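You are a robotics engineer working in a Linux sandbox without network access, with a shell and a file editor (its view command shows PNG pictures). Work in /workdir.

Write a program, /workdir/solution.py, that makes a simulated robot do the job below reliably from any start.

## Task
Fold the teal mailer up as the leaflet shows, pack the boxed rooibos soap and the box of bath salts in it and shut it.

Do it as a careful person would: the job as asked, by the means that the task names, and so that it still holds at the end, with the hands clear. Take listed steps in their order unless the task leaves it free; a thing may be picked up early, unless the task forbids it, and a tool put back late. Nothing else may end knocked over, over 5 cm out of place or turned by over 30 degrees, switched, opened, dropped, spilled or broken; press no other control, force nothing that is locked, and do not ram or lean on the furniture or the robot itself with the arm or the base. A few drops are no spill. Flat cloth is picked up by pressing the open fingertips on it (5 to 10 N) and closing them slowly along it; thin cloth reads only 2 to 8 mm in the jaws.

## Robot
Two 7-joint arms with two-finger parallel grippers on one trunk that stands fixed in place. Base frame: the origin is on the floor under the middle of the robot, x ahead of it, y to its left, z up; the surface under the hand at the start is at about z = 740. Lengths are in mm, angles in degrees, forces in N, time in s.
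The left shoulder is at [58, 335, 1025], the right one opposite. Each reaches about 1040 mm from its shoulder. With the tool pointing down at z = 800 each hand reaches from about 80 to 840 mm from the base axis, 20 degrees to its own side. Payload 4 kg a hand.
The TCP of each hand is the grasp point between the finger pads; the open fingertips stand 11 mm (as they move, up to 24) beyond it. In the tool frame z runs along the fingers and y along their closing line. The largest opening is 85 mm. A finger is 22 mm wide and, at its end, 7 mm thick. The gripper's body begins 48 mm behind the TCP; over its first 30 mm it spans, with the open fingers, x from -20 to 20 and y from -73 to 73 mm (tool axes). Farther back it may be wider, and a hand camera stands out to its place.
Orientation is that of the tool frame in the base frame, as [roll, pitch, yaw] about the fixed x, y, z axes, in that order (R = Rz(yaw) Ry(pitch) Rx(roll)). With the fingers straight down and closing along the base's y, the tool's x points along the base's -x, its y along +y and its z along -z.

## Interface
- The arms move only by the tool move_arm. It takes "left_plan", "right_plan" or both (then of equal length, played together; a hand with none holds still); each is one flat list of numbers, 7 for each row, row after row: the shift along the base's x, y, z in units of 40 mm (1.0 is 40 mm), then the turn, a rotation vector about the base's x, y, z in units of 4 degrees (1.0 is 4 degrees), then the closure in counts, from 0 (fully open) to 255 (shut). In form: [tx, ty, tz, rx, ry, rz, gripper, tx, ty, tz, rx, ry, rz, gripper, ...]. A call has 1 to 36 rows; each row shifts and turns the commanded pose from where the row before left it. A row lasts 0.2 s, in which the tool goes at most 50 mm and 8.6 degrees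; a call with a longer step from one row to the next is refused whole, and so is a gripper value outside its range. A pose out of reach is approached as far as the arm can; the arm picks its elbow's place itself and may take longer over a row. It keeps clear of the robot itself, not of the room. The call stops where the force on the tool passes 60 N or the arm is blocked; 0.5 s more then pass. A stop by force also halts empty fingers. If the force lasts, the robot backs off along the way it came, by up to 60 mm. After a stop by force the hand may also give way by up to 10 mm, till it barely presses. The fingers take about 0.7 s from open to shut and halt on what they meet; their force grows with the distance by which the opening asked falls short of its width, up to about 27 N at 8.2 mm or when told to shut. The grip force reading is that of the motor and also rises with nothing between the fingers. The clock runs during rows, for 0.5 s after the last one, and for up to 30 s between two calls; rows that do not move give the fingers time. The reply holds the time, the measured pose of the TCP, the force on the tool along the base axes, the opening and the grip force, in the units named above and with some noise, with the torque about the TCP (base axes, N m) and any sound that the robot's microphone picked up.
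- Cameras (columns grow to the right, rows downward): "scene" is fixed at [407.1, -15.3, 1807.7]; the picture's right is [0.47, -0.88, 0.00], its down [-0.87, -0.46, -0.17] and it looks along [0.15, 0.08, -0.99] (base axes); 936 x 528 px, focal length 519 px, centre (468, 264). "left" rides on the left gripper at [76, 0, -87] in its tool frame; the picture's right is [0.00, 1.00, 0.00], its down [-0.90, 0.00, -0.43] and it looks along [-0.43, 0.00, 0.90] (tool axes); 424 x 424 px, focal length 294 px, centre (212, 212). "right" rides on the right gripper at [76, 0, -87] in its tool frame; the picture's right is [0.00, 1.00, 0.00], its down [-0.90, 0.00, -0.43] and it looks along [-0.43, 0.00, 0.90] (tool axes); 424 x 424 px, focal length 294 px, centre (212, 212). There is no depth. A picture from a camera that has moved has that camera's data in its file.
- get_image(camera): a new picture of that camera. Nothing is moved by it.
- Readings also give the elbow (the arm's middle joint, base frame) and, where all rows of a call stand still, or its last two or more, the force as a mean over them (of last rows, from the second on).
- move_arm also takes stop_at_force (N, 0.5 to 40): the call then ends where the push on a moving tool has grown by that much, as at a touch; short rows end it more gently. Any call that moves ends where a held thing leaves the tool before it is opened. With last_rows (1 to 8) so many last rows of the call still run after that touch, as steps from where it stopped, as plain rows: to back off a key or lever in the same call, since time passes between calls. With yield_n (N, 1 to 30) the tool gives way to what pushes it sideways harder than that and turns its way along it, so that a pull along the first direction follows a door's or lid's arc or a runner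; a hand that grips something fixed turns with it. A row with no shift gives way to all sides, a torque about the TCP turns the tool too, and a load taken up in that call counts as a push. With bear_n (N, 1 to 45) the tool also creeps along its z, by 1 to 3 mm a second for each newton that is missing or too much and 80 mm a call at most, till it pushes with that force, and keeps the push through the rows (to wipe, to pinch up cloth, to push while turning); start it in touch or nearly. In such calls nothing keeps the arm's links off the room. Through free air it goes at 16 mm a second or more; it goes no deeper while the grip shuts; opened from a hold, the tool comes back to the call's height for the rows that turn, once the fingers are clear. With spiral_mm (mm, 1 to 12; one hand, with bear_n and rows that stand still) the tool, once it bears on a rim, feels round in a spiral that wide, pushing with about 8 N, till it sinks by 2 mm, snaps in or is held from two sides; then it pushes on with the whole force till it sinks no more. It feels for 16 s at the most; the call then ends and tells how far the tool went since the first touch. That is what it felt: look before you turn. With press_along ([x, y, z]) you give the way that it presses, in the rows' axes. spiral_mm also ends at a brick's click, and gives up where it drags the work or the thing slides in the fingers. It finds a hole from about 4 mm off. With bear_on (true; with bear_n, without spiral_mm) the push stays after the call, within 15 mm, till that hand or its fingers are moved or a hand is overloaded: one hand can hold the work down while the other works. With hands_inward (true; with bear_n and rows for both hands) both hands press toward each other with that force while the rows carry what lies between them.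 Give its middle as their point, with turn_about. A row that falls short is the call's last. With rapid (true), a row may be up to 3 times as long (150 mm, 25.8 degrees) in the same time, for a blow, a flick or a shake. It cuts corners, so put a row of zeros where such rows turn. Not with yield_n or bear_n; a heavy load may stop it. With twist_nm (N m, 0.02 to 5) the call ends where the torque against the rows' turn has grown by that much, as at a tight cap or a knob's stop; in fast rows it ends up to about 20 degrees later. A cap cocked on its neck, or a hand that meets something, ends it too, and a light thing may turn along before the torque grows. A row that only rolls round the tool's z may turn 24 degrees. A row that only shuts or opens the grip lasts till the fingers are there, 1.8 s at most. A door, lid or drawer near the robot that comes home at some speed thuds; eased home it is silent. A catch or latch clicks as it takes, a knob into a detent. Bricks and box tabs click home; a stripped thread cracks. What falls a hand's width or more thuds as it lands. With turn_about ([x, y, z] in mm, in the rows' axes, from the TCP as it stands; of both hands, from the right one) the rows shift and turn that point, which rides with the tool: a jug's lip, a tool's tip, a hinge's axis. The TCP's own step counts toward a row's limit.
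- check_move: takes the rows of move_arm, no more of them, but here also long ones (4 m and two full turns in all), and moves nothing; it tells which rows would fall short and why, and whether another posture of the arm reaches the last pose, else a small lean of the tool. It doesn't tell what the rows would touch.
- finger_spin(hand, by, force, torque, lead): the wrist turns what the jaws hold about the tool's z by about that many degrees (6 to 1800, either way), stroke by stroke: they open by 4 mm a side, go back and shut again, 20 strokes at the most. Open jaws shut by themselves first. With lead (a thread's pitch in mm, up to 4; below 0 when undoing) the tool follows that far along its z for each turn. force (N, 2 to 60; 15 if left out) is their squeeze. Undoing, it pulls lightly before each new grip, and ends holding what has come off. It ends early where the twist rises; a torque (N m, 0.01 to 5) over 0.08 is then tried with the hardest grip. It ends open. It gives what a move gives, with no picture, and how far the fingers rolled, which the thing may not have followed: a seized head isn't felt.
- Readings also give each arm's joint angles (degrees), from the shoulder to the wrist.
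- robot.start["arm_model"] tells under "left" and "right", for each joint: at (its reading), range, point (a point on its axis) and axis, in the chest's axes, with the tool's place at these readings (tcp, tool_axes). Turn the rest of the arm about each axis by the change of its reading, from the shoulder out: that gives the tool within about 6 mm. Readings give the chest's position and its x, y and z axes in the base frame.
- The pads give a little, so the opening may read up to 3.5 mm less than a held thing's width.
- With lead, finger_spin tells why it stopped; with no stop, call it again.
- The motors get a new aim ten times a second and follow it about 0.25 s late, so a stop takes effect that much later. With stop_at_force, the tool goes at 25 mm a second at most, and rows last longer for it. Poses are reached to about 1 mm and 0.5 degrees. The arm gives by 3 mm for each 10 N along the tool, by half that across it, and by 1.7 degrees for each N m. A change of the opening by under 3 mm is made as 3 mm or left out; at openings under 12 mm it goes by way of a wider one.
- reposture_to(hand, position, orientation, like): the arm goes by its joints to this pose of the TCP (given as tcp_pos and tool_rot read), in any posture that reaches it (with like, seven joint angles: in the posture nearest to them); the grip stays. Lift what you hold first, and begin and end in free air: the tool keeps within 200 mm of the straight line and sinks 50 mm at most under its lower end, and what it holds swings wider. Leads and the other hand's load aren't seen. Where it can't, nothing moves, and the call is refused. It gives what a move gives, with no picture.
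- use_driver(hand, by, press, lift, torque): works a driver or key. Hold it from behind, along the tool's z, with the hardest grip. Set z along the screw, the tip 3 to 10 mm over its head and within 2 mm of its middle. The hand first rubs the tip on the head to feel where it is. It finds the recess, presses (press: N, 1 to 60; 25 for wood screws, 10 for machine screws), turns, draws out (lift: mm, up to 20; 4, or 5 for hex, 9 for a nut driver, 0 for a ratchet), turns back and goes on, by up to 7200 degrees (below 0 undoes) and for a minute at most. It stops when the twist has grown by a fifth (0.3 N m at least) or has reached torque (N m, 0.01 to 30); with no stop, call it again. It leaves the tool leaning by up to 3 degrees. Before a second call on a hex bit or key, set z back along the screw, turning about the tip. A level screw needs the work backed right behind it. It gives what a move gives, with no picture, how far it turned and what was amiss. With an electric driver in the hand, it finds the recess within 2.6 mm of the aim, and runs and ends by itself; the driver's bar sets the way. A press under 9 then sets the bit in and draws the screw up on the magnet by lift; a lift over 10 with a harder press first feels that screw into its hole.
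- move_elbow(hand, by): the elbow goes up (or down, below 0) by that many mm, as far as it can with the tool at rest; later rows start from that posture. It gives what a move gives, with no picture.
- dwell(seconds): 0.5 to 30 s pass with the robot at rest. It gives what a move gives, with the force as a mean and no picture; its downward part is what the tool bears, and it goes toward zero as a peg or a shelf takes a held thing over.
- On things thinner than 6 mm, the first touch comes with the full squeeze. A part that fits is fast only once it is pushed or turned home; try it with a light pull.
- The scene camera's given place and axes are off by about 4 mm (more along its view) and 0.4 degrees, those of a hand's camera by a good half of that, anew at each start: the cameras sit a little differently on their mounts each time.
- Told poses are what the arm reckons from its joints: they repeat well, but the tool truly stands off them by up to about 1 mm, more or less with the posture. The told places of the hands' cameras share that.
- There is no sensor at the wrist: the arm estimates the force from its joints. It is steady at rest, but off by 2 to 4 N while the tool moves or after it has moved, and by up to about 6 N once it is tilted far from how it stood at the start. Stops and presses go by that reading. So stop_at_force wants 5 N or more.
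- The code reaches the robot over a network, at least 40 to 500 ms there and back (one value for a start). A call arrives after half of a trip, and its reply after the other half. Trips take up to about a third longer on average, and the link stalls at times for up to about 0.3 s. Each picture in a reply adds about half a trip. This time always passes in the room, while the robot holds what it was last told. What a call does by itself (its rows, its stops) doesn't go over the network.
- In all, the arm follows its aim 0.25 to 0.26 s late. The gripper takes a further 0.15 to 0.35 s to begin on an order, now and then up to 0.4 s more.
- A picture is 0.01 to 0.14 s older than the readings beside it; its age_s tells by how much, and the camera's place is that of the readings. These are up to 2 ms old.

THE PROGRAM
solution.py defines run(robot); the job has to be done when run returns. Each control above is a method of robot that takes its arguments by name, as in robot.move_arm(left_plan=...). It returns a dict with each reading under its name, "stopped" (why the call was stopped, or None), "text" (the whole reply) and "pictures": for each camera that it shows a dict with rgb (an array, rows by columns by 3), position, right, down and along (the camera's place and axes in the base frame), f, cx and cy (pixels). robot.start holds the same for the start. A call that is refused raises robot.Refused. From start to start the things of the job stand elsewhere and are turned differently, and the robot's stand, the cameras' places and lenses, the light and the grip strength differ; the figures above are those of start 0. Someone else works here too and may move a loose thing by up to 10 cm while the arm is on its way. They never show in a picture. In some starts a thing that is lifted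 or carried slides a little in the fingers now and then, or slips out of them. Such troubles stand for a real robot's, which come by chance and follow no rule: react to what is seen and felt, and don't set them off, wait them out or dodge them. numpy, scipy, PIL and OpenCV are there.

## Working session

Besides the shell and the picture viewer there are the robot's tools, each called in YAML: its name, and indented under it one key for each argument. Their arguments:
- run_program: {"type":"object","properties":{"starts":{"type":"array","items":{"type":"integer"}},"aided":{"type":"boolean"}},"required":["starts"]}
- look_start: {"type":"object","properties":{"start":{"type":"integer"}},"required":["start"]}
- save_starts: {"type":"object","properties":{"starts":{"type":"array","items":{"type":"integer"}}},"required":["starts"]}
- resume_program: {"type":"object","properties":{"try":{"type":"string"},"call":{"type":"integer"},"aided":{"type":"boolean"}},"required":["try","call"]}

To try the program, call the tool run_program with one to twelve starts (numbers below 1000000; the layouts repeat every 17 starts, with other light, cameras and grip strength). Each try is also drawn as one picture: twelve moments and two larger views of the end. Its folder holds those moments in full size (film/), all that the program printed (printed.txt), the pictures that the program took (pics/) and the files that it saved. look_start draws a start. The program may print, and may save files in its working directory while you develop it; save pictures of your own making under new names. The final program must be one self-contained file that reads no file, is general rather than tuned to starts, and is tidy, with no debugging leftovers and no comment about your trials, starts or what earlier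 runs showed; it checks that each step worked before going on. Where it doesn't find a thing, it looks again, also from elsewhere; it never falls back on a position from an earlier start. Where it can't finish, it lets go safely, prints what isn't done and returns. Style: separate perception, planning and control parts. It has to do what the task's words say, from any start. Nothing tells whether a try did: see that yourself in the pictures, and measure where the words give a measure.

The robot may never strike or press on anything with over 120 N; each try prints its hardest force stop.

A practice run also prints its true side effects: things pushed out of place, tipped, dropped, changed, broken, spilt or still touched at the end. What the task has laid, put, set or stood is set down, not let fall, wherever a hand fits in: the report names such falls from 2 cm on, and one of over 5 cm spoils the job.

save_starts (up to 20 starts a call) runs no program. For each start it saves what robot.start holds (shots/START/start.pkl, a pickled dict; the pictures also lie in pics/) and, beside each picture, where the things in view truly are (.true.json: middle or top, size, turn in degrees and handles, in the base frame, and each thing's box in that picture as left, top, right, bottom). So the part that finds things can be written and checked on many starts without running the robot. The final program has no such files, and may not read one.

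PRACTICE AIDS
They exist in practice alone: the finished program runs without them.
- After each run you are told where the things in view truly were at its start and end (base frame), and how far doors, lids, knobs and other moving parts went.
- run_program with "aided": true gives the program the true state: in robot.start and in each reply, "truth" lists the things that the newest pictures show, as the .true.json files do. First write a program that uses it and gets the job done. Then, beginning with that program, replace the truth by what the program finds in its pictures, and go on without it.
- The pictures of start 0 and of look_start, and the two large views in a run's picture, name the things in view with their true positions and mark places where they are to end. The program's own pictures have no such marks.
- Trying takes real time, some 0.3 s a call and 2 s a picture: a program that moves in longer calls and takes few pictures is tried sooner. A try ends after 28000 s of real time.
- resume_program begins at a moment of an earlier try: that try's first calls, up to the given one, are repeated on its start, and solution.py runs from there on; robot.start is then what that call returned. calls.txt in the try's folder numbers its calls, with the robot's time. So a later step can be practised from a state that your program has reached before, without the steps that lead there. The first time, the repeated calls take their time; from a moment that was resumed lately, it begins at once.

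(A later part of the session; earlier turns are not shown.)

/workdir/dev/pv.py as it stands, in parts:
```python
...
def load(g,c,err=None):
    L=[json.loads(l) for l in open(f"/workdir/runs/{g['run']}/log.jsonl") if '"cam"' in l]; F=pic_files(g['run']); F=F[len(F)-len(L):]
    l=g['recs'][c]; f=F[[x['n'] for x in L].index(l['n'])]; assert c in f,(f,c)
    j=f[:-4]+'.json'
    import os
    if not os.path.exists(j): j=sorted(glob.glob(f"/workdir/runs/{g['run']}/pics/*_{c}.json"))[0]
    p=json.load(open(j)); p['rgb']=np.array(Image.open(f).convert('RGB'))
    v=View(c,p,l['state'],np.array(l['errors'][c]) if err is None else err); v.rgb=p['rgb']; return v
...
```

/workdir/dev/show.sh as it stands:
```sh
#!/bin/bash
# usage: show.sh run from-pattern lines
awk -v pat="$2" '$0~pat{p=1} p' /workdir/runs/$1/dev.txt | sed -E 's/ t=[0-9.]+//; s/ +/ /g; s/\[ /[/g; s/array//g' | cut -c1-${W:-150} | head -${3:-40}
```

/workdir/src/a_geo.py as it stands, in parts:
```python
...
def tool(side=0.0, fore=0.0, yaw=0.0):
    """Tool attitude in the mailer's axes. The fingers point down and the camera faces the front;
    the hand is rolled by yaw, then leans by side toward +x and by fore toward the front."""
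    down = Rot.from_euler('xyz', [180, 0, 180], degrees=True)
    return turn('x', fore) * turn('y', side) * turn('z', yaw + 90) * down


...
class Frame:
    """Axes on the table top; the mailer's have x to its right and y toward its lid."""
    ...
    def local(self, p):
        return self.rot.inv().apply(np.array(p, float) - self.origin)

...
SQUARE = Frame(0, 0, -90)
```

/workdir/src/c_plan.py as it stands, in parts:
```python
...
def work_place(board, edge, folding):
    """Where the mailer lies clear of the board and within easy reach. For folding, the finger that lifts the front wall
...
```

```bash
cd /workdir && cat src/a_geo.py && cat src/b_see.py
```

```text
import re
from contextlib import contextmanager, suppress

import cv2
import numpy as np
from scipy.ndimage import distance_transform_edt, map_coordinates
from scipy.spatial.transform import Rotation as Rot

HANDS = ('left', 'right')
SIDE = {'left': -1, 'right': 1}
OTHER = {'left': 'right', 'right': 'left'}
TABLE = 740.0
UP = np.array([0.0, 0.0, 1.0])
SHOULDER = {'left': np.array([58.0, 335.0, 1025.0]), 'right': np.array([58.0, -335.0, 1025.0])}


def sin(a):
    return np.sin(np.radians(a))


def cos(a):
    return np.cos(np.radians(a))


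def turn(axis, a):
    return Rot.from_euler(axis, a, degrees=True)


def vec(*x):
    return np.array(x, float)


def tool(side=0.0, fore=0.0, yaw=0.0):
    """Tool attitude in the mailer's axes. The fingers point down and the camera faces the front;
    the hand is rolled by yaw, then leans by side toward +x and by fore toward the front."""
    down = Rot.from_euler('xyz', [180, 0, 180], degrees=True)
    return turn('x', fore) * turn('y', side) * turn('z', yaw + 90) * down


def tip_reach(opening):
    """How far the fingertips stand beyond the TCP."""
    return np.sqrt(57.5 ** 2 - (opening / 2 - 5.7) ** 2) - 33.0


def tip_extent(attitude, direction):
    """How far the end of the shut fingers reaches from its middle along a direction."""
    d = attitude.inv().apply(direction)
    return 11 * abs(d[0]) + 7 * abs(d[1])


def stretch(hand, pose):
    """The distance from the shoulder to the wrist."""
    return np.linalg.norm(pose[0] - pose[1].apply(310 * UP) - SHOULDER[hand])


class Frame:
    """Axes on the table top; the mailer's have x to its right and y toward its lid."""

    def __init__(self, x, y, yaw):
        self.origin = vec(x, y, TABLE)
        self.yaw = yaw
        self.rot = turn('z', yaw)

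    def world(self, p):
        return self.origin + self.rot.apply(np.array(p, float))

    def local(self, p):
        return self.rot.inv().apply(np.array(p, float) - self.origin)

    def moved(self, x, y, yaw):
        return Frame(*self.world((x, y, 0))[:2], self.yaw + yaw)

    def near(self, other, distance, angle):
        return np.linalg.norm(self.origin - other.origin) < distance and abs((self.yaw - other.yaw + 90) % 180 - 90) < angle

    def pose(self, tip, attitude, opening=0.0):
        """The TCP pose that puts the middle of the fingertips at tip."""
        rot = self.rot * attitude
        return self.world(tip) - rot.apply([0, 0, tip_reach(opening)]), rot, opening

    def touch(self, point, attitude, direction, height=None):
        """The pose in which the shut fingers, going along direction, just touch at point."""
        tip = np.array(point, float) - np.array(direction, float) * tip_extent(attitude, direction)
        if height is not None:
            tip[2] = height + tip_extent(attitude, -UP)
        return self.pose(tip, attitude)


SQUARE = Frame(0, 0, -90)


# ---------------------------------------------------------------- shapes

CARD = 3.0
BOARD = vec(130, 180, 8)
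CARTONS = {'soap': ('orange', vec(82, 52, 19)), 'salts': ('green', vec(100, 46, 18))}


def dense(corners, step=5.0):
    """Points along the rim of a polygon."""
    corners = np.array(corners, float)
    return np.vstack([np.linspace(a, b, int(np.linalg.norm(b - a) / step) + 1, endpoint=False)
                      for a, b in zip(corners, np.roll(corners, -1, 0))])


def lay_out():
    """The blank's panels: their parent, the way out from the crease, the crease's distance and the rim."""
    def across(half):
        return half + [(-x, y) for x, y in half[::-1]]

    tuck = [(82.5, 236.6)] + [(60.5 + 22 * cos(a), 271 + 22 * sin(a)) for a in range(0, 91, 15)]
    notch = [(11 * cos(a), 11 * sin(a) - 121.5) for a in (0, 30, 60)]
    ear = [(95, 119.5), (123, 117.5), (149.5, 104), (149.5, 66), (146, 62), (95, 62)]
    wing = [(87.3, 124), (100, 128.5), (110, 136), (125, 153), (141, 177), (141, 211), (87.3, 229)]
    panels = {'floor': (None, (0, 1), 0, across([(98.2, -59), (98.2, 59)])),
              'front': ('floor', (0, -1), 59, across([(95, -59), (95, -121.5)] + notch)),
              'back': ('floor', (0, 1), 59, across([(95, 59), (95, 122)])),
              'lid': ('back', (0, 1), 122, across([(87.3, 122), (87.3, 236.6)])),
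              'tuck': ('lid', (0, 1), 236.6, across(tuck))}
    for side, s in SIDE.items():
        for name, parent, crease, rim in (
                ('front ear', 'front', 95, [(x, -y) for x, y in ear]), ('back ear', 'back', 95, ear), ('wing', 'lid', 87.3, wing),
                ('outer', 'floor', 98.2, [(98.2, -60), (161.3, -60), (161.3, 60), (98.2, 60)]),
                ('top', side + ' outer', 161.3, [(161.3, -57), (168, -57), (168, 57), (161.3, 57)]),
                ('inner', side + ' top', 168, [(168, -56.5), (229.5, -53), (229.5, 53), (168, 56.5)])):
            panels[f'{side} {name}'] = parent, (s, 0), crease, [(s * x, y) for x, y in rim]
    return {name: (parent, vec(*out, 0), crease, dense([(x, y, CARD / 2) for x, y in rim]))
            for name, (parent, out, crease, rim) in panels.items()}


PANELS = lay_out()


def mailer_faces(frame, folds, eye):
    """The rims of those faces of the mailer that are turned toward eye; folds gives the creases' angles."""
    placed, faces = {None: (frame.rot.as_matrix(), frame.origin)}, []
    for name, (parent, out, crease, rim) in PANELS.items():
        rot, shift = placed[parent]
        if folds.get(name):
            pivot = out * crease + UP * CARD / 2
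            step = Rot.from_rotvec(np.cross(out, UP) * np.radians(folds[name])).as_matrix()
            rot, shift = rot @ step, shift + rot @ (pivot - step @ pivot)
        placed[name] = rot, shift
        points, normal = rim @ rot.T + shift, rot[:, 2]
        faces.append(points + normal * np.sign(normal @ (eye - points[0])) * CARD / 2)
    return faces


def block_faces(foot, rot, size):
    """The rims of the top and the sides of a block; foot is the middle of its underside."""
    ring = size[:2] / 2 * np.array([(1, 1), (-1, 1), (-1, -1), (1, -1)])
    low, high = ([(x, y, z) for x, y in ring] for z in (0, size[2]))
    return [foot + rot.apply(dense(face, 3)) for face in [high] + [[low[k - 1], low[k], high[k], high[k - 1]] for k in range(4)]]


# ---------------------------------------------------------------- perception

CAMERAS = {'scene': (4.0, 0.4), 'left': (2.5, 0.25), 'right': (2.5, 0.25)}
# A colour's range of hue, and its least saturation in dim and in bright places, where glare washes it out.
HUES = {'teal': (158, 205, 0.27, 0.27), 'green': (85, 158, 0.2, 0.11), 'orange': (5, 27, 0.27, 0.2), 'wood': (27, 50, 0.2, 0.2)}
CELL = 4.0
GRID = np.stack(np.meshgrid(np.arange(100, 1100, CELL), np.arange(-650, 750, CELL), indexing='ij'), -1)


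def disc(radius):
    return cv2.getStructuringElement(cv2.MORPH_ELLIPSE, (2 * int(radius) + 1,) * 2)


def grown(mask, radius):
    return cv2.dilate(mask.astype(np.uint8), disc(radius)) > 0


def closed(mask, radius):
    return ~grown(~grown(mask, radius), radius)


def opened(mask, radius):
    return grown(~grown(~mask, radius), radius)


def filled(mask):
    """Every patch of a mask, filled out to its convex hull."""
    result = np.zeros(mask.shape, np.uint8)
    for rim in cv2.findContours(closed(mask, 2).astype(np.uint8), cv2.RETR_EXTERNAL, cv2.CHAIN_APPROX_SIMPLE)[0]:
        cv2.fillConvexPoly(result, cv2.convexHull(rim), 1)
    return result > 0


def robot_balls(state):
    """Balls (centre, radius) that cover both arms."""
    balls = []
    for hand in HANDS:
        tcp, elbow = np.array(state[hand + '_tcp_pos']), np.array(state[hand + '_elbow'])
        rot = Rot.from_euler('xyz', state[hand + '_tool_rot'], degrees=True)
        half, wrist = state[hand + '_opening'] / 2, tcp - rot.apply(310 * UP)
        parts = [((x, s * y, z), r) for s in (-1, 1) for x in (-5, 5)
                 for y, z, r in ((half + 4, tip_reach(2 * half) - 5, 10), (half + 5, 5, 11), (half + 8, -8, 14), (half * 0.8 + 16, -24, 20),
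                                 (half * 0.5 + 30, -42, 24), (half * 0.2 + 42, -60, 24))]
        parts += [((0, 0, -66), 26), ((76, 0, -100), 30), ((40, 0, -115), 30), ((0, 0, -105), 42)]
        balls += [(tcp + rot.apply(p), r) for p, r in parts]
        for a, b, r in ((tcp - rot.apply(140 * UP), wrist, 58), (wrist, elbow, 78), (elbow, SHOULDER[hand], 90)):
            balls += [(p, r) for p in np.linspace(a, b, 12)]
    return balls


class View:
    """A picture with its camera's place, sorted into colours; free marks what the robot doesn't hide."""

    def __init__(self, camera, picture, state, error):
        self.camera = camera
        self.told = np.array(picture['position'], float), np.array([picture[k] for k in ('right', 'down', 'along')], float)
        self.focal, self.centre = picture['f'], vec(picture['cx'], picture['cy']) - 0.5
        rgb = cv2.GaussianBlur(np.asarray(picture['rgb'], np.float32), (0, 0), 0.7)
        self.shape = rgb.shape[:2]
        self.correct(error)
        self.free = ~self.cover(robot_balls(state))
        plain = (np.ptp(rgb, axis=2) < 0.25 * rgb[..., 1]) & (rgb[..., 1] > 70)
        if plain.mean() > 0.02:
            white = np.median(rgb[plain] / rgb[plain][:, 1:2], axis=0)
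            rgb = rgb / white
        hue, depth, value = cv2.split(cv2.cvtColor(rgb + 6, cv2.COLOR_RGB2HSV))
        bright = value > 0.5 * np.percentile(value, 90)
        self.colours = {name: (hue > low) & (hue < high) & (depth > np.where(bright, washed, dim))
                        for name, (low, high, dim, washed) in HUES.items()}
        self.colours['pale'] = (depth < 0.14) & bright

    def correct(self, error):
        """Take the camera to sit off its told place by error (mm and degrees, in its own axes)."""
        self.error = error
        self.eye = self.told[0] + error[:3] @ self.told[1]
        self.axes = Rot.from_rotvec(np.radians(error[3:])).as_matrix() @ self.told[1]

    def project(self, points):
        p = (points - self.eye) @ self.axes.T
        depth = np.maximum(p[..., 2], 10)
        return self.centre + self.focal * p[..., :2] / depth[..., None], depth

    def sample(self, image, pixels):
        return map_coordinates(np.asarray(image, np.float32), [pixels[..., 1], pixels[..., 0]], order=1)

    def draw(self, faces):
        mask = np.zeros(self.shape, np.uint8)
        for face in faces:
            pixels, depth = self.project(face)
            if (depth > 10).sum() > 2:
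                cv2.fillPoly(mask, [np.round(pixels[depth > 10] * 16).astype(np.int32)], 1, shift=4)
        return mask > 0

    def cover(self, balls):
        rims = []
        for centre, radius in balls:
            ray = centre - self.eye
            if np.linalg.norm(ray) > radius + 5:
                across = np.linalg.svd(ray[None])[2][1:]
                rims.append(centre + radius * np.array([(cos(a), sin(a)) for a in range(0, 360, 20)]) @ across)
        return self.draw(rims)

    def from_above(self, image, height):
        """An image as it lies on the grid at a height over the table, zero where the robot hides it."""
        pixels, depth = self.project(np.dstack([GRID, np.full(GRID.shape[:2], TABLE + height)]))
        return self.sample(image * self.free, pixels) * (depth > 10)


def search(evidence, outline, yaws, band=4):
    """Where a flat shape best covers the positive evidence on the grid, with negative evidence round it.
    outline(yaw) gives its faces about the origin. Returns its frame and the share that is borne out."""
    reach = int(max(np.linalg.norm(face[:, :2], axis=1).max() for face in outline(yaws[0])) / CELL) + band + 2
    evidence = cv2.copyMakeBorder(np.clip(evidence, -1, 1).astype(np.float32), *[reach] * 4, cv2.BORDER_CONSTANT, value=0)
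    best = None, -np.inf
    for yaw in yaws:
        shape = np.zeros((2 * reach + 1,) * 2, np.uint8)
        for face in outline(yaw):
            cv2.fillPoly(shape, [np.round((face[:, 1::-1] / CELL + reach) * 16).astype(np.int32)], 1, shift=4)
        around = grown(shape, band) & (shape == 0)
        scores = cv2.matchTemplate(evidence, (0.5 * shape / shape.sum() - 0.5 * around / around.sum()).astype(np.float32), cv2.TM_CCORR)
        at = np.unravel_index(scores.argmax(), scores.shape)
        if scores[at] > best[1]:
            best = Frame(*GRID[at], yaw), scores[at]
    return best


def align(views, masks, shape, spread, scales=(8, 3, 1.2)):
    """Fit a shape's outline to the rims of masks. shape(x, view) gives its faces for the unknowns x, which are
    near zero within spread. Returns x and the share of the visible outline that then lies on the rims."""
    fields = [(distance_transform_edt(~m) - distance_transform_edt(m) + m - 0.5).astype(np.float32) for m in masks]
    x = np.zeros(len(spread))

    def outline(view):
        faces = shape(x, view)
        pixels, depth = view.project(np.vstack(faces))
        slit = max(1, min(8, 2.5 * view.focal / np.median(depth)))
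        rim = grown(~closed(view.draw(faces), slit), 2) & ~grown(~view.free, 2)
        rim[:4] = rim[-4:] = rim[:, :4] = rim[:, -4:] = False
        return (view.sample(rim, pixels) > 0.5) & (depth > 40)

    def gaps(x):
        found = []
        for view, field, keep in zip(views, fields, kept):
            pixels, depth = view.project(np.vstack(shape(x, view))[keep])
            pixels = np.clip(pixels, 0, np.array(view.shape[::-1]) - 1)
            found.append(view.sample(field, pixels) / np.maximum(view.focal / depth, 1))
        return np.concatenate(found)

    for scale in scales:
        kept = [outline(view) for view in views]
        if sum(map(np.sum, kept)) < 25:
            return x, 0.0
        for _ in range(4):
            gap = gaps(x)
            slope = np.array([(gaps(x + d) - gap) / d.sum() for d in np.diag(np.minimum(spread, 1) * 0.2)]).T
            weight = 1 / (1 + (gap / scale) ** 2) ** 2 / (4 * scale)
            x = x - np.linalg.solve((slope.T * weight) @ slope + np.diag(1 / spread ** 2), slope.T @ (weight * gap) + x / spread ** 2)
    return x, np.mean(abs(gaps(x)) < 2.5)


def votes(views, wanted, height, against=None):
    """The views' evidence on the grid: positive where they show a wanted colour, negative where they show another."""
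    total = 0
    for view in views:
        yes = np.any([view.colours[c] for c in wanted], 0)
        no = ~yes if against is None else np.any([view.colours[c] for c in against], 0)
        total = total + view.from_above(yes * 1.0 - no, height)
    return total


def rectangle(size):
    return lambda yaw: block_faces(np.zeros(3), turn('z', yaw), size)[:1]


def find_blank(views):
    frame, score = search(votes(views, ['teal'], CARD), lambda yaw: [turn('z', yaw).apply(p[3]) for p in PANELS.values()], range(-270, 90, 3))
    return frame if score > 0.5 else None


def find_mailer(view, near, folds):
    """Search the scene camera's view for the partly folded mailer."""
    def outline(yaw):
        faces = mailer_faces(Frame(*near.origin[:2], yaw), folds, view.eye)
        return [view.eye + (face - view.eye) * (TABLE - view.eye[2]) / (face[:, 2:] - view.eye[2]) - near.origin for face in faces]

    evidence = np.where(np.linalg.norm(GRID - near.origin[:2], axis=2) < 420, votes([view], ['teal'], 0), -1)
    return search(evidence, outline, near.yaw + np.arange(-45, 46, 3))[0]


def fit_mailer(views, frame, folds, spread, doubt=1.0):
    """Refine the mailer's frame (within spread) along with its folds and the cameras' errors (the scene camera's
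    within doubt times their usual size). Returns the frame and the share of the outline that agrees with it."""
    errors = [view.error for view in views]

    def shape(x, view):
        k = views.index(view)
        view.correct(errors[k] + x[3 + len(folds):].reshape(-1, 6)[k])
        return mailer_faces(frame.moved(*x[:3]), dict(zip(folds, x[3:3 + len(folds)] + list(folds.values()))), view.eye)

    loose = [1 if angle == 90 or name == 'lid' else 4 for name, angle in folds.items()]
    spread = np.concatenate([spread, loose] + [np.repeat(CAMERAS[view.camera], 3) * (doubt if view.camera == 'scene' else 1) for view in views])
    x, share = align(views, [closed(view.colours['teal'], 1) for view in views], shape, spread)
    return frame.moved(*x[:3]), share


def fold_seen(views, frame, folds, name, least):
    """The angle of a fold where the pictures show it to be under least, else None."""
    angles, against = np.append(np.arange(least, -5, -10)[::-1], np.arange(least + 5, 101, 5)), []
    for angle in angles:
        area = 0
        for view in views:
            shape = view.draw(mailer_faces(frame, {**folds, name: angle}, view.eye))
            wrong = np.where(shape, view.colours['pale'], view.colours['teal']) & view.free
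            area += wrong.sum() * (np.linalg.norm(frame.origin - view.eye) / view.focal) ** 2
        against.append(area)
    against = np.array(against)
    return angles[against.argmin()] if against[angles >= least].min() - against.min() > 400 else None


def find_board(views):
    frame, score = search(votes(views, ['wood', 'orange', 'green'], BOARD[2], ['pale', 'teal']), rectangle(BOARD), range(0, 180, 4))
    return frame if score > 0.4 else None


def table_edge(views):
    """How far ahead the table top begins."""
    top = np.clip(votes(views, ['pale', 'teal'], 0), -1, 1)[:, abs(GRID[0, :, 1] - 100) < 400].sum(1)
    return GRID[np.argmax(np.cumsum(-top[:150])), 0, 0]


def footprint(frame):
    """The part of the grid that the folded mailer stands on."""
    cells = frame.local(np.dstack([GRID, GRID[..., 0]]).reshape(-1, 3))
    return (abs(cells[:, :2]) < (100, 61)).all(1).reshape(GRID.shape[:2])


def carton_mask(view, colour, faces, margin):
    """The coloured rim of a carton with the label inside it, as far as it lies near these faces."""
    near = grown(view.draw(faces), min(40, margin * view.focal / np.linalg.norm(faces[0].mean(0) - view.eye)))
    mask = opened(view.colours[colour] & near & view.free, view.camera != 'scene')
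    hull = np.zeros(view.shape, np.uint8)
    if mask.any():
        cv2.fillConvexPoly(hull, cv2.convexHull(cv2.findNonZero(mask.astype(np.uint8))), 1)
    return hull > 0


def find_carton(views, name, allowed):
    """Search the allowed part of the grid for a carton that lies flat. Returns its frame, or None."""
    colour, size = CARTONS[name]
    evidence = sum(view.from_above(2.0 * filled(view.colours[colour] & view.free) - 1, size[2] + 4) for view in views)
    frame, score = search(np.where(allowed, evidence, -1), rectangle(size), range(0, 180, 5), band=3)
    return frame if score > 0.55 else None


def fit_carton(views, name, frame, foot):
    """Refine the frame of a carton that lies foot above the table. Returns it and the share that agrees."""
    colour, size = CARTONS[name]

    def shape(x, view=None):
        at = frame.moved(*x)
        return block_faces(at.origin + foot * UP, at.rot, size)

    x, share = align(views, [carton_mask(view, colour, shape((0, 0, 0)), 9) for view in views], shape, vec(10, 10, 8), (4, 1.5))
    return frame.moved(*x), share


def fit_held(view, name, foot, rot):
    """How far a held carton has slid along its length and upward, and how far it is tipped."""
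    colour, size = CARTONS[name]

    def shape(x, view=None):
        return block_faces(foot + rot.apply((x[0], 0, x[1])), rot * turn('y', x[2]), size)

    return align([view], [carton_mask(view, colour, shape((0, 0, 0)), 14)], shape, vec(8, 3, 4), (6, 3, 1.5))


class Eyes:
    """Takes pictures, and learns from the flat blank how the cameras sit on their mounts."""

    def __init__(self, robot):
        self.robot = robot
        self.errors = {camera: np.zeros(6) for camera in CAMERAS}
        self.doubt = 1.0

    def views(self, pictures, state):
        return [View(camera, picture, state, self.errors[camera]) for camera, picture in pictures.items()]

    def look(self, state, cameras):
        return self.views({camera: self.robot.get_image(camera=camera)['pictures'][camera] for camera in cameras}, state)

    def calibrate(self, views, frame, folds, spread):
        """frame is where the fingers take the blank to be; returns it as the cameras amend it."""
        for view in views:
            view.correct(np.zeros(6))
        frame = fit_mailer(views, frame, folds, spread)[0]
        self.errors.update({view.camera: view.error for view in views})
        self.doubt = 0.07
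        return frame
```

```bash
cd /workdir && W=220 dev/show.sh 091_start2013 "look_down" 40 | head -60; ls runs/091_start2013 runs/091_start2013/pics | head -100; cat dev/m.py
```

```text
step look_down #111
 #112 r [408.7 -26.4 200.8] e [-0.6 -0.2 0.7] F [-1.5 -1.4 -0.5] w 85.1 [-33 49 -77 88 48 81 134]
 see #113 lbe=90 lfe=90 liw=88 low=90 lwt=92 rwt=89 [('soap', ([425.9, 16.6, 17. ]), 156, 0), ('salts', ([389.9, -68. , 17. ]), 156, 0)]
 search 0.79 0.1s
 find_carton soap [572. -298.] err [-1.2 2.8] 3.0 0.1s
step over_carton #113
 #114 r [420.3 15.7 115.7] e [0.1 -0.1 0.6] F [0. 1. 0.6] w 85.1 [9 38 8 88 -6 55 71]
 see #115 lbe=90 lfe=90 liw=88 low=90 lwt=92 row=90 rwt=89 [('soap', ([425.9, 16.6, 17. ]), 156, 0), ('salts', ([389.9, -68. , 17. ]), 156, 0)]
 search 0.88 0.1s
 find_carton soap [576. -298.] err [0.4 -0.9] -2.0 0.1s
 fit_carton soap foot 8.0 err [-0.5 1. ] -1.1 share 0.89 0.0s
 fit_carton soap foot 0 err [-0.8 0.6] -4.2 share 0.53 0.0s
step feel_down #115
 #116 r [420.1 17.8 33.4] e [-0.4 -0.3 0.3] F [-1.1 -1.8 -1.5] w 74.4 [9 45 8 91 -8 44 68]
 #117 r [420.8 18.5 7.6] e [0.3 0.4 11.5] F [-0.9 0.9 0.7] w 74.4 [8 48 7 91 -8 42 68]
 TXT 117 ["stopped in row 12 (right hand): the force on the tool changed by as much as was asked; the commanded pose now lies on the row's line, as far along as the tool got"]
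step grasp #117
 #118 r [419.7 17.2 15.7] e [-0.7 -0.8 0.3] F [-0.2 0.4 -0.8] w 52.5 [8 46 7 91 -8 44 68]
 see #119 lbe=90 lfe=90 liw=88 low=90 lwt=92 row=90 rwt=89 [('soap', ([425.8, 14.6, 18. ]), 156, 0), ('salts', ([389.9, -68. , 17. ]), 156, 0)]
 fit_held [-0.9 1.7 -0.3] share 1.00 true (([0.6, 0.2, -0.7]), 0) 0.1s
step bring #119
 #120 r [331. -2.2 45.7] e [125.9 27.8 -0.2] F [-2.5 0.8 -0.8] w 47.7 [11 43 -6 91 6 47 95]
 TXT 120 ['stopped in row 8 (right hand): the held thing left the tool; the commanded pose is now the measured one']
step lift_empty #120
 #121 r [330.8 -2.4 101.6] e [-0.2 -0.2 0.2] F [-1.6 0.4 -1.9] w 55.5 [10 38 -6 88 5 54 95]
step look_inside #121
 #122 r [-0.9 -0.7 129.9] e [-1. -0.7 0. ] F [-1.1 0.3 0.1] w 84.7 [31 66 -48 38 43 88 123]
 see #123 bw=90 fw=89 lbe=90 liw=88 low=90 lwt=92 riw=90 rwt=89 [('soap', ([370.7, 7.2, 17. ]), 177, 0), ('salts', ([389.9, -68. , 17. ]), 156, 0)]
 search 0.02 0.1s
 find_carton soap None err None 0.1s
step leave_mailer #123
 #124 r [200. -25.9 110.1] e [0.1 -0.9 0.2] F [-1.2 -0.3 -1.5] w 84.7 [1 52 -53 82 43 67 120]
 reposture
 #125 l [-299.7 21.1 200.3] e [0.1 0.7 0.2] F [-1.6 -1.3 0. ] w 0.0 [-52 59 -41 61 -12 89 -68]
 reposture
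 #126 r [200.5 -24.2 109.3] e [0.5 0.8 -0.6] F [-2.4 -2.2 -0.5] w 84.7 [1 52 -53 81 43 68 120]
step look_down #126
 #127 r [408.5 -25.2 199.7] e [-0.9 1. -0.2] F [-3. 0.2 -0.2] w 84.7 [-29 41 -61 88 37 73 143]
 see #128 lbe=90 lfe=90 liw=88 low=90 lwt=92 rwt=89 [('soap', ([370.7, 7.2, 17. ]), 177, 0), ('salts', ([389.9, -68. , 17. ]), 156, 0)]
 search 0.66 0.1s
runs/091_start2013:
calls.txt
dev.txt
film
film.png
log.jsonl
pics
printed.txt
solution.py

runs/091_start2013/pics:
000_left.json
000_left.png
000_right.json
000_right.png
000_scene.json
000_scene.png
002_scene.json
002_scene.png
003_left.json
003_left.png
004_right.json
004_right.png
009_scene.json
009_scene.png
010_left.json
010_left.png
011_right.json
011_right.png
013_scene.json
013_scene.png
014_left.json
014_left.png
015_right.json
015_right.png
020_scene.json
020_scene.png
021_left.json
021_left.png
022_right.json
022_right.png
034_scene.json
034_scene.png
035_right.json
035_right.png
036_scene.json
036_scene.png
037_left.json
037_left.png
038_right.json
038_right.png
057_scene.json
057_scene.png
058_left.json
058_left.png
065_scene.json
065_scene.png
066_left.json
066_left.png
078_scene.json
078_scene.png
079_right.json
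079_right.png
090_scene.json
090_scene.png
091_right.json
091_right.png
108_scene.json
108_scene.png
109_left.json
109_left.png
110_right.json
110_right.png
129_scene.json
129_scene.png
130_left.json
130_left.png
142_right.json
142_right.png
144_right.json
144_right.png
148_right.json
148_right.png
153_right.json
153_right.png
158_right.json
158_right.png
160_right.json
160_right.png
166_right.json
166_right.png
168_right.json
168_right.png
170_right.json
170_right.png
176_right.json
176_right.png
178_right.json
178_right.png
183_right.json
import sys
from PIL import Image,ImageDraw
r=sys.argv[1]; N=sys.argv[2:]; W=min(len(N),5); m=Image.new('RGB',(300*W,300*((len(N)+W-1)//W)))
import glob
for i,n in enumerate(N):
    p=glob.glob(f'runs/{r}/pics/{int(n):03d}_*.png')[0]; im=Image.open(p).convert('RGB')
    if im.width>500: im=im.crop((240,60,680,500))
    im=im.resize((300,300)); ImageDraw.Draw(im).text((4,4),n,fill='yellow'); m.paste(im,(300*(i%W),300*(i//W)))
m.save('tmp/m1.png')
```

```bash
cd /workdir && ls runs/091_start2013/pics | grep png | tail -22 | tr '\n' ' '; python3 dev/m.py 091_start2013 142 144 148 153 158 160 166 168 170 178
```

```text
090_scene.png 091_right.png 108_scene.png 109_left.png 110_right.png 129_scene.png 130_left.png 142_right.png 144_right.png 148_right.png 153_right.png 158_right.png 160_right.png 166_right.png 168_right.png 170_right.png 176_right.png 178_right.png 183_right.png 186_right.png 191_right.png 193_right.png 
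```

View /workdir/tmp/m1.png

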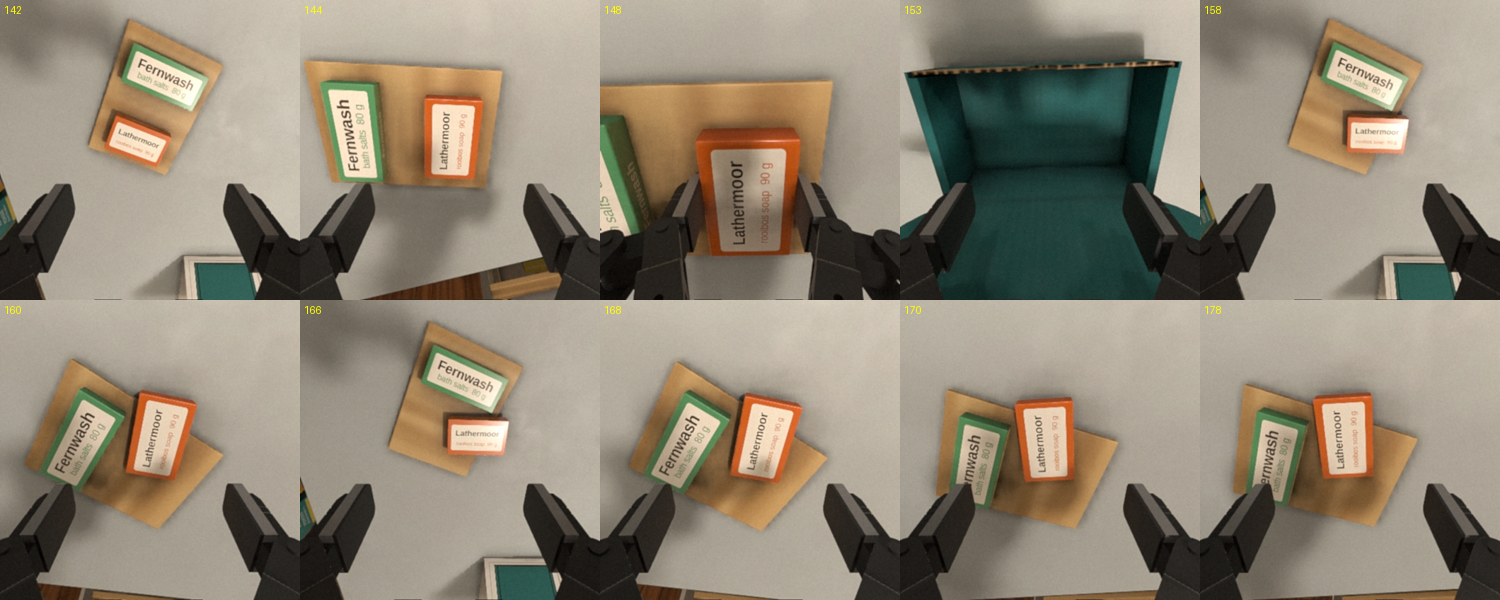

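```bash
cd /workdir && W=260 dev/show.sh 091_start2011 "look_down" 48; python3 - <<'E'
import pickle
s=pickle.load(open('shots/0/start.pkl','rb'))
print(s['arm_model']['right']['range'])
E
grep -n "" runs/091_start2013/calls.txt | sed -n '148,166p' | cut -c1-150; cat dev/resume.py; cat dev/x12.py; cat dev/res.py
```

```text
step look_down #104
 #105 r [241.2 7.8 199.1] e [-0.1 -0.8 -1. ] F [-0.1 0.7 0.3] w 85.2 [-8 57 -77 73 55 89 119]
 see #106 lbe=90 liw=88 low=90 lwt=92 lid=-6 riw=93 row=90 rwt=86 [('soap', ([229.2, -37.4, 17. ]), -17, 0), ('salts', ([256.5, 50.5, 17. ]), -17, 0)]
 search 0.92 0.1s
 find_carton soap [512. -98.] err [-0.6 1.9] -3.0 0.1s
step over_carton #106
 #107 r [234. -38.2 114.2] e [-0.8 -0.7 -0.9] F [0.3 1.2 1.4] w 85.2 [60 47 58 92 -43 66 -101]
 see #108 bw=90 fw=89 lbe=90 liw=88 low=90 lwt=92 lid=-6 row=90 rwt=86 [('soap', ([229.2, -37.4, 17. ]), -17, 0), ('salts', ([256.5, 50.5, 17. ]), -17, 0)]
 search 0.82 0.0s
 find_carton soap [512. -102.] err [3.2 3.1] -3.0 0.1s
 fit_carton soap foot 8.0 err [0.5 0.5] -0.2 share 0.78 0.0s
 fit_carton soap foot 0 err [-0.5 -0.5] -0.6 share 0.55 0.0s
step feel_down #108
 #109 r [229.5 -38.3 77.5] e [5.5 -3. 44.4] F [-0.4 0.9 0.4] w 74.5 [64 90 115 93 -89 115 -175]
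 TXT 109 ['right hand out of reach, approached as far as the arm can: row 13 (row 13: joint 7 at its end (1 is at the shoulder); short by 3.0 mm and 8.0 degrees)']
 #110 r [229.4 -38.4 77.6] e [5.4 -3.1 81.5] F [-0.6 0.8 0.6] w 74.5 [64 90 115 93 -89 115 -175]
 TXT 110 ['right hand out of reach, approached as far as the arm can: row 1 (row 1: joint 7 at its end (1 is at the shoulder); short by 3.0 mm and 3.0 degrees)']
step release #110
 #111 r [229.4 -38.4 77.6] e [5.4 -3.1 17.5] F [-0.5 0.7 0.4] w 74.5 [64 90 115 93 -89 115 -175]
 TXT 111 ['right hand out of reach, approached as far as the arm can: row 1 (row 1: joint 7 at its end (1 is at the shoulder); short by 1.0 mm and 8.0 degrees)']
step look_down #111
 #112 r [242. 9. 200.] e [0.6 0.5 -0.1] F [-0.9 1.4 0.4] w 85.2 [59 65 98 75 -67 103 -160]
 see #113 lbe=90 liw=88 low=90 lwt=92 lid=-6 riw=93 row=90 rwt=86 [('soap', ([229.2, -37.4, 17. ]), -17, 0), ('salts', ([256.5, 50.5, 17. ]), -17, 0)]
 search 0.92 0.1s
 find_carton soap [512. -98.] err [-0.6 1.9] -3.0 0.1s
step over_carton #113
 #114 r [242.2 7.8 199.7] e [7.3 45.3 84.6] F [0.2 1.3 1. ] w 85.2 [57 76 115 76 -81 117 -175]
 TXT 114 ['right hand out of reach, approached as far as the arm can: row 2 (row 2: joint 6, 7 at its end (1 is at the shoulder); short by 1.0 mm and 19.0 degrees)']
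 see #115 lbe=90 liw=88 low=90 lwt=92 lid=-6 riw=93 row=90 rwt=86 [('soap', ([229.2, -37.4, 17. ]), -17, 0), ('salts', ([256.5, 50.5, 17. ]), -17, 0)]
 search 0.92 0.1s
 find_carton soap [512. -98.] err [-0.6 1.9] -3.0 0.1s
 fit_carton soap foot 8.0 err [0.3 0.3] -0.7 share 0.87 0.0s
 fit_carton soap foot 0 err [-1.4 -0.1] -0.9 share 0.62 0.0s
step feel_down #115
 #116 r [235. -40. 32.9] e [-0.3 -0.9 -0.2] F [-1. 0.1 2.2] w 69.2 [67 75 87 96 -75 86 -80]
 #117 r [234.8 -38.5 8.4] e [-0.3 0.5 12.9] F [0.8 1.6 4.3] w 67.2 [66 76 84 96 -77 83 -79]
 TXT 117 ["stopped in row 12 (right hand): the force on the tool changed by as much as was asked; the commanded pose now lies on the row's line, as far along as the tool got"]
step grasp #117
 #118 r [234.6 -40.3 14.7] e [-0.7 -1.2 -1.4] F [-0.4 0.7 -0.4] w 52.0 [67 75 85 96 -75 84 -80]
 see #119 bw=90 fw=89 lbe=90 lfe=90 liw=88 low=90 lwt=92 lid=-6 [('soap', ([228.2, -38.4, 18. ]), -18, 0), ('salts', ([256.5, 50.5, 17. ]), -17, 0)]
 fit_held [0.6 -2.4 -0.4] share 0.87 true (([0.7, 0.2, 0.3]), 0) 0.1s
step bring #119
 #120 r [207.5 -32.6 45.8] e [0.8 -2. -0.9] F [-0.2 2.1 -0.7] w 52.0 [53 49 42 90 -38 56 165]
 #121 r [205.9 -33. 46. ] e [0.9 -2.9 -0.7] F [-0.3 0.2 -0.7] w 52.0 [47 46 31 90 -28 52 174]
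 see #124 bw=90 fw=89 lwt=92 lid=-6 rbe=90 rfe=90 riw=93 row=90 rwt=86 [('soap', ([206.2, -26.3, 48. ]), -90, 0), ('salts', ([256.5, 50.5, 17. ]), -17, 0)]
 fit_mailer ['s', 'l', 'r'] was [0.2 0.6] -0.0 now [0.8 -0.6] -0.0 share 1.00 moved [0.5 -1.2] -0.0 1.1s
step over_mailer #124
 #125 r [-27.8 -3.8 83.4] e [2.2 -1.8 -1.4] F [-0.3 0. -0.2] w 52.0 [50 61 19 44 -20 74 145]
[[-175.0, 175.0], [-126.0, 126.0], [-175.0, 175.0], [2.0, 145.0], [-175.0, 175.0], [-117.0, 117.0], [-175.0, 175.0]]
148:148 414.1 s move_arm
149:149 416.8 s move_arm
150:150 419.8 s move_arm
151:151 420.4 s get_image
152:152 424.1 s move_arm
153:153 424.5 s get_image
154:154 426.4 s move_arm
155:155 428.4 s move_arm
156:156 431.2 s move_arm
157:157 434.2 s move_arm
158:158 434.6 s get_image
159:159 437.6 s move_arm
160:160 438.1 s get_image
161:161 439.9 s move_arm
162:162 441.9 s move_arm
163:163 443.9 s move_arm
164:164 445.8 s move_arm
165:165 447.6 s move_arm
166:166 454.5 s move_arm
RESUME=None
DY=0
def custom(job, stages):
    def t():
        A=job.arms; P=job.plan; P.frame=Frame(549.6,133.4,-89.44).moved(2,0,0)
        job.folds={'front': 90, 'back': 90, 'lid': -5, 'tuck':50,'left wing':92,'right wing':92, **{f'{hand} {part}': 90 for hand in HANDS for part in ('outer', 'top', 'inner', 'front ear', 'back ear')}}
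        steps=list(P.shut_lid())
        A.aim['left']=(*A.aim['left'][:2],steps[2][1]['left'][-2][2]); A.aim['right']=(*A.aim['right'][:2],0)
        old=lambda lid,fore,lift=0:P.frame.pose(P.on_lid(lid, 92, 40, -1.5 - lift) - 35 * vec(0, cos(fore), sin(fore)), tool(fore=fore, yaw=90), 70)
        P.shut_lid=lambda:iter([steps[3],go(left=[60,old(162,34),old(170,30),30,old(172,24),wait(1)]),go(left=[60,old(172,12,10),220,old(180,12,110),P.frame.pose((-230, -40, 150), tool(side=-10, yaw=90), 70)]),steps[-1]])
        job.shut()
    return [('t',t)]
Arms.let_go=lambda s:None
"""usage: res.py [try call] : writes dev/resume.py"""
import sys,json,os
R=None
if len(sys.argv)>1:
    t,c=sys.argv[1],int(sys.argv[2]); R=dict(call=c)
    L=[json.loads(l) for l in open(f'/workdir/runs/{t}/log.jsonl')]; A=[l for l in L if l['n']<=c]; B=[l for l in L if l['n']>c]
    R.update({k:v for k,v in A[-1].items() if k not in('truth','state')})
    if B and 'cam' in A[-1]: R.update({k:B[0][k] for k in('frame','folds','doubt','errors','board')})
open('/workdir/dev/resume.py','w').write(f'RESUME={R!r}\n'); print(R and {k:R[k] for k in('n','frame','folds')})
```

```bash
cd /workdir && cat dev/fake.py | head -80; python3 - <<'E'
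import json,glob
print(open(glob.glob('shots/0/pics/*scene.true.json')[0]).read()[:1500])
E
grep -h -A1 "step feel_down" runs/0[5-9]*/dev.txt | grep "#" | awk '{print}' | sed 's/.*w [0-9.]* //' | sort | uniq | awk '{print $NF, $0}' | sort -n | head -12
```

```text
"""usage: fake.py start cx cy [yaw] : runs solution.py on a kinematic stand-in and reports reach and joint margins"""
import sys,pickle,json,numpy as np
from scipy.spatial.transform import Rotation as Rot
exec(open('/workdir/dev/kin.py').read())
class Fake:
    class Refused(Exception): pass
    def __init__(s,k):
        s.start=pickle.load(open(f'/workdir/shots/{k}/start.pkl','rb')); s.K={h:Kin(s.start,h) for h in('left','right')}
        s.q={h:np.array(s.start[h+'_joint angles']) for h in s.K}; s.t=0; s.w={h:85 for h in s.K}
        s.P={h:(np.array(s.start[h+'_tcp_pos']),Rot.from_euler('xyz',s.start[h+'_tool_rot'],degrees=True)) for h in s.K}
    def state(s):
        r=dict(stopped=None,text='click',time_s=round(s.t,1))
        for h in s.K:
            r.update({h+'_tcp_pos':s.P[h][0],h+'_tool_rot':s.P[h][1].as_euler('xyz',degrees=True),h+'_opening':s.w[h],h+'_contact_force':np.zeros(3),h+'_joint angles':s.q[h],h+'_finger_force':0,h+'_elbow':s.K[h].fk(s.q[h])[2][3]})
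        return r
    def move_arm(s,**k):
        import traceback
        n=0
        for h in s.K:
            if h+'_plan' not in k: continue
            rows=np.array(k[h+'_plan']).reshape(-1,7); n=len(rows); worst=0; marg=np.full(7,999.)
            for r in rows:
                assert np.linalg.norm(r[:3])*40<=50.01 and np.linalg.norm(r[3:6])*4<=24
                s.P[h]=(s.P[h][0]+r[:3]*40,Rot.from_rotvec(np.radians(r[3:6]*4))*s.P[h][1]); s.w[h]=(255-r[6])/3+(3 if r[6]==255 else 4 if round(r[6]) in(111,129) else 0)
                if np.abs(r[:6]).max()>0:
                    s.q[h],e,_=s.K[h].ik(*s.P[h],s.q[h],it=20,null=0.05); worst=max(worst,e)
                marg=np.minimum(marg,np.minimum(s.q[h]-s.K[h].lim[:,0],s.K[h].lim[:,1]-s.q[h]))
            import os
            if worst>1 or marg.min()<12 or STEP[0] in os.environ.get('V','').split():
                print(f'  !! {STEP[0]} {h} short {worst:.0f} margin J{marg.argmin()+1}={marg.min():.0f}',np.round(s.q[h]).astype(int))
        s.t+=n*0.2+0.8
        return s.state()
    def reposture_to(s,hand,position,orientation,like):
        s.P[hand]=(np.array(position),Rot.from_euler('xyz',orientation,degrees=True)); s.q[hand],e,_=s.K[hand].ik(*s.P[hand],like); return s.state()
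    def move_elbow(s,hand,by):
        K=s.K[hand]; q=s.q[hand]
        for i in range(150):
            x,Q,P,A=K.fk(q); J=np.vstack([np.cross(A,x-P).T/300,A.T]); n=np.linalg.svd(J)[2][-1]
            g=(K.fk(q+n)[2][3,2]-K.fk(q-n)[2][3,2])
            if abs(g)<0.1: break
            q=K.ik(*s.P[hand],q+2*n*np.sign(g),it=3)[0]
        s.q[hand]=q; return dict(s.state(),**{hand+'_elbow':np.round(K.fk(q)[2][3])})
    def dwell(s,seconds): s.t+=seconds; return s.state()
    def get_image(s,camera): return dict(pictures={camera:s.start['pictures'][camera]})
STEP=['']
def trial(k,tweak=None):
    g={}; exec(''.join(open(f'/workdir/src/{n}.py').read() for n in('a_geo','b_see','c_plan','d_ctl')),g); R=Fake(k); T={}
    for c in('scene','left','right'):
        for t in json.load(open(f'/workdir/shots/{k}/pics/000_{c}.true.json'))['things']: T[t['name']]=t
    N={'soap':'boxed rooibos soap','salts':'box of bath salts'}; J=[]
    init=g['Job'].__init__
    def i(s,r): init(s,r); J.append(s)
    g['Job'].__init__=i
    play=g['Arms'].play
    def p(s,step): STEP[0]=getattr(step,'__name__','-'); return play(s,step)
    g['Arms'].play=p
    fb=g['find_blank']; g['find_blank']=lambda v:fb(v) if J[0].plan.frame is g['SQUARE'] else J[0].plan.frame
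    g['Eyes'].look=lambda s,state,cams:[type('V',(),dict(camera=c,error=np.zeros(6),correct=lambda *a:0))() for c in cams]
    g['fit_mailer']=lambda v,f,*a:(f,1); g['fold_seen']=lambda *a:None
    g['find_carton']=lambda v,n,a:g['Frame'](*T[N[n]]['centre'][:2],T[N[n]]['yaw']); g['fit_carton']=lambda v,n,f,foot:(f,1); g['fit_held']=lambda *a:(np.zeros(3),1)
    if tweak: tweak(g,T)
    g['run'](R); print(k,'time',round(R.t))
if __name__=='__main__':
    for k in sys.argv[1:]: trial(int(k))
{"time_s": 0.0, "things": [{"name": "teal mailer", "centre": [577.0, 259.0, 741.0], "size": [196.0, 118.0, 3.0], "yaw": -113.0, "tilt": 0, "foot_top_z": [740.0, 743.0], "box": [344, 168, 444, 272]}, {"name": "boxed rooibos soap", "centre": [573.0, -173.0, 757.0], "size": [82.0, 52.0, 19.0], "yaw": -58.0, "tilt": 0, "foot_top_z": [748.0, 767.0], "box": [555, 302, 598, 330]}, {"name": "teal mailer inside", "top": [581.0, 257.0, 743.0], "size": [152.0, 91.0], "yaw": -113.0}, {"name": "box of bath salts", "centre": [652.0, -125.0, 757.0], "size": [100.0, 46.0, 18.0], "yaw": -58.0, "tilt": 0, "foot_top_z": [748.0, 766.0], "box": [547, 258, 599, 284]}, {"name": "teal mailer front wall", "centre": [494.0, 295.0, 741.0], "moves": "turns", "axis": [0.4, 0.92, 0.0], "pivot": [523.0, 282.0, 741.0], "now": 0.0, "shut_open": [90.0, 0.0], "box": [322, 205, 398, 290]}, {"name": "toiletries board", "centre": [612.0, -149.0, 744.0], "size": [130.0, 180.0, 8.0], "yaw": -58.0, "tilt": 0, "foot_top_z": [740.0, 748.0], "box": [538, 250, 606, 340]}, {"name": "teal mailer left front ear", "centre": [544.0, 405.0, 741.0], "handles": [[556.0, 423.0, 741.0]], "moves": "turns", "axis": [0.92, -0.4, 0.0], "pivot": [531.0, 382.0, 741.0], "now": -0.0, "shut_open": [90.0, 0.0], "box": [316, 200, 340, 218]}, {"name":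 "teal mailer right front ear", "centre": [447.0, 183.0, 741.0], "handles": [[443.0, 162.0, 741.0]], "moves": "turns", "axis": [-0.92, 0.4, 0.0], "pivot": [456.0, 208.0, 741.0], "now": -0.0, "sh
-175] [  64   90  115   93  -89  115 -175]
-80] [ 67  75  87  96 -75  86 -80]
#103 step feel_down #103
#105 step feel_down #105
#106 step feel_down #106
#107 step feel_down #107
#108 step feel_down #108
#109 step feel_down #109
#110 step feel_down #110
#113 step feel_down #113
#115 step feel_down #115
#119 step feel_down #119
```

```bash
cd /workdir && cat > tmp/rolls.py <<'E'
import json,numpy as np
g={}; exec(''.join(open(f'/workdir/src/{n}.py').read() for n in('a_geo','b_see','c_plan','d_ctl')),g); globals().update(g)
for k in range(17):
    T={}
    for c in('scene','left','right'):
        for t in json.load(open(f'/workdir/shots/{k}/pics/000_{c}.true.json'))['things']: T[t['name']]=t
    b=T['toiletries board']; board=Frame(*b['centre'][:2],b['yaw']); F=work_place(board,300,False)
    out=f'{k:2d} mailer y {F.origin[1]:.0f} '
    for n in('boxed rooibos soap','box of bath salts'):
        c=Frame(*T[n]['centre'][:2],T[n]['yaw']); out+=f' | {np.round(F.local(c.origin)[:2])}'
        for roll in np.arange(c.yaw%180-360,20,180):
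            if roll>-300:
                cam=F.local(c.origin+(SQUARE.rot*tool(yaw=roll)).apply((90,0,0))); out+=f' {roll:.0f}:{np.round(cam[:2])}'+('*' if cam[0]<165 and -10<cam[1]<140 else '')
    print(out)
E
python3 tmp/rolls.py
```

```text
 0 mailer y 130  | [303.  28.] -238:[379.  76.] -58:[227. -20.] | [255. 107.] -238:[331. 155.] -58:[179.  59.]
 1 mailer y 130  | [352.  78.] -248:[435. 112.] -68:[269.  44.] | [386.  -8.] -248:[469.  26.] -68:[303. -42.]
 2 mailer y 142  | [214.  -9.] -121:[137.  37.]* | [261.  70.] -121:[184. 116.]
 3 mailer y 130  | [331. -84.] -135:[267. -20.] | [396. -19.] -135:[332.  45.]
 4 mailer y 130  | [314. -32.] -145:[262.  42.] | [238. -84.] -145:[186. -10.]
 5 mailer y 130  | [228. -35.] -287:[314. -61.] -107:[142.  -9.]* | [255.  53.] -287:[341.  27.] -107:[169.  79.]
 6 mailer y 130  | [ 365. -166.] -276:[ 455. -175.] -96:[ 275. -157.] | [376. -75.] -276:[466. -84.] -96:[286. -66.]
 7 mailer y 130  | [428.  30.] -293:[511.  -5.] -113:[345.  65.] | [392. -55.] -293:[475. -90.] -113:[309. -20.]
 8 mailer y 130  | [499.  99.] -132:[432. 159.] | [437.  31.] -132:[370.  91.]
 9 mailer y 130  | [ 341. -162.] -129:[ 271. -105.] | [399. -90.] -129:[329. -33.]
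10 mailer y 130  | [431.  28.] -267:[521.  33.] -87:[341.  23.] | [435. -63.] -267:[525. -58.] -87:[345. -68.]
11 mailer y 130  | [246. -55.] -168:[227.  33.] 12:[ 265. -143.] | [336. -37.] -168:[317.  51.] 12:[ 355. -125.]
12 mailer y 130  | [458.   7.] -225:[522.  71.] -45:[394. -57.] | [393.  72.] -225:[457. 136.] -45:[329.   8.]
13 mailer y 130  | [341. -57.] -178:[338.  33.] 2:[ 344. -147.] | [249. -61.] -178:[246.  29.] 2:[ 252. -151.]
14 mailer y 130  | [369. -61.] -264:[459. -52.] -84:[279. -70.] | [359.  31.] -264:[449.  40.] -84:[269.  22.]
15 mailer y 130  | [368. -86.] -201:[400.  -2.] -21:[ 336. -170.] | [282. -53.] -201:[314.  31.] -21:[ 250. -137.]
16 mailer y 130  | [315. 162.] -299:[394. 118.] -119:[236. 206.] | [271.  82.] -299:[350.  38.] -119:[192. 126.]
```

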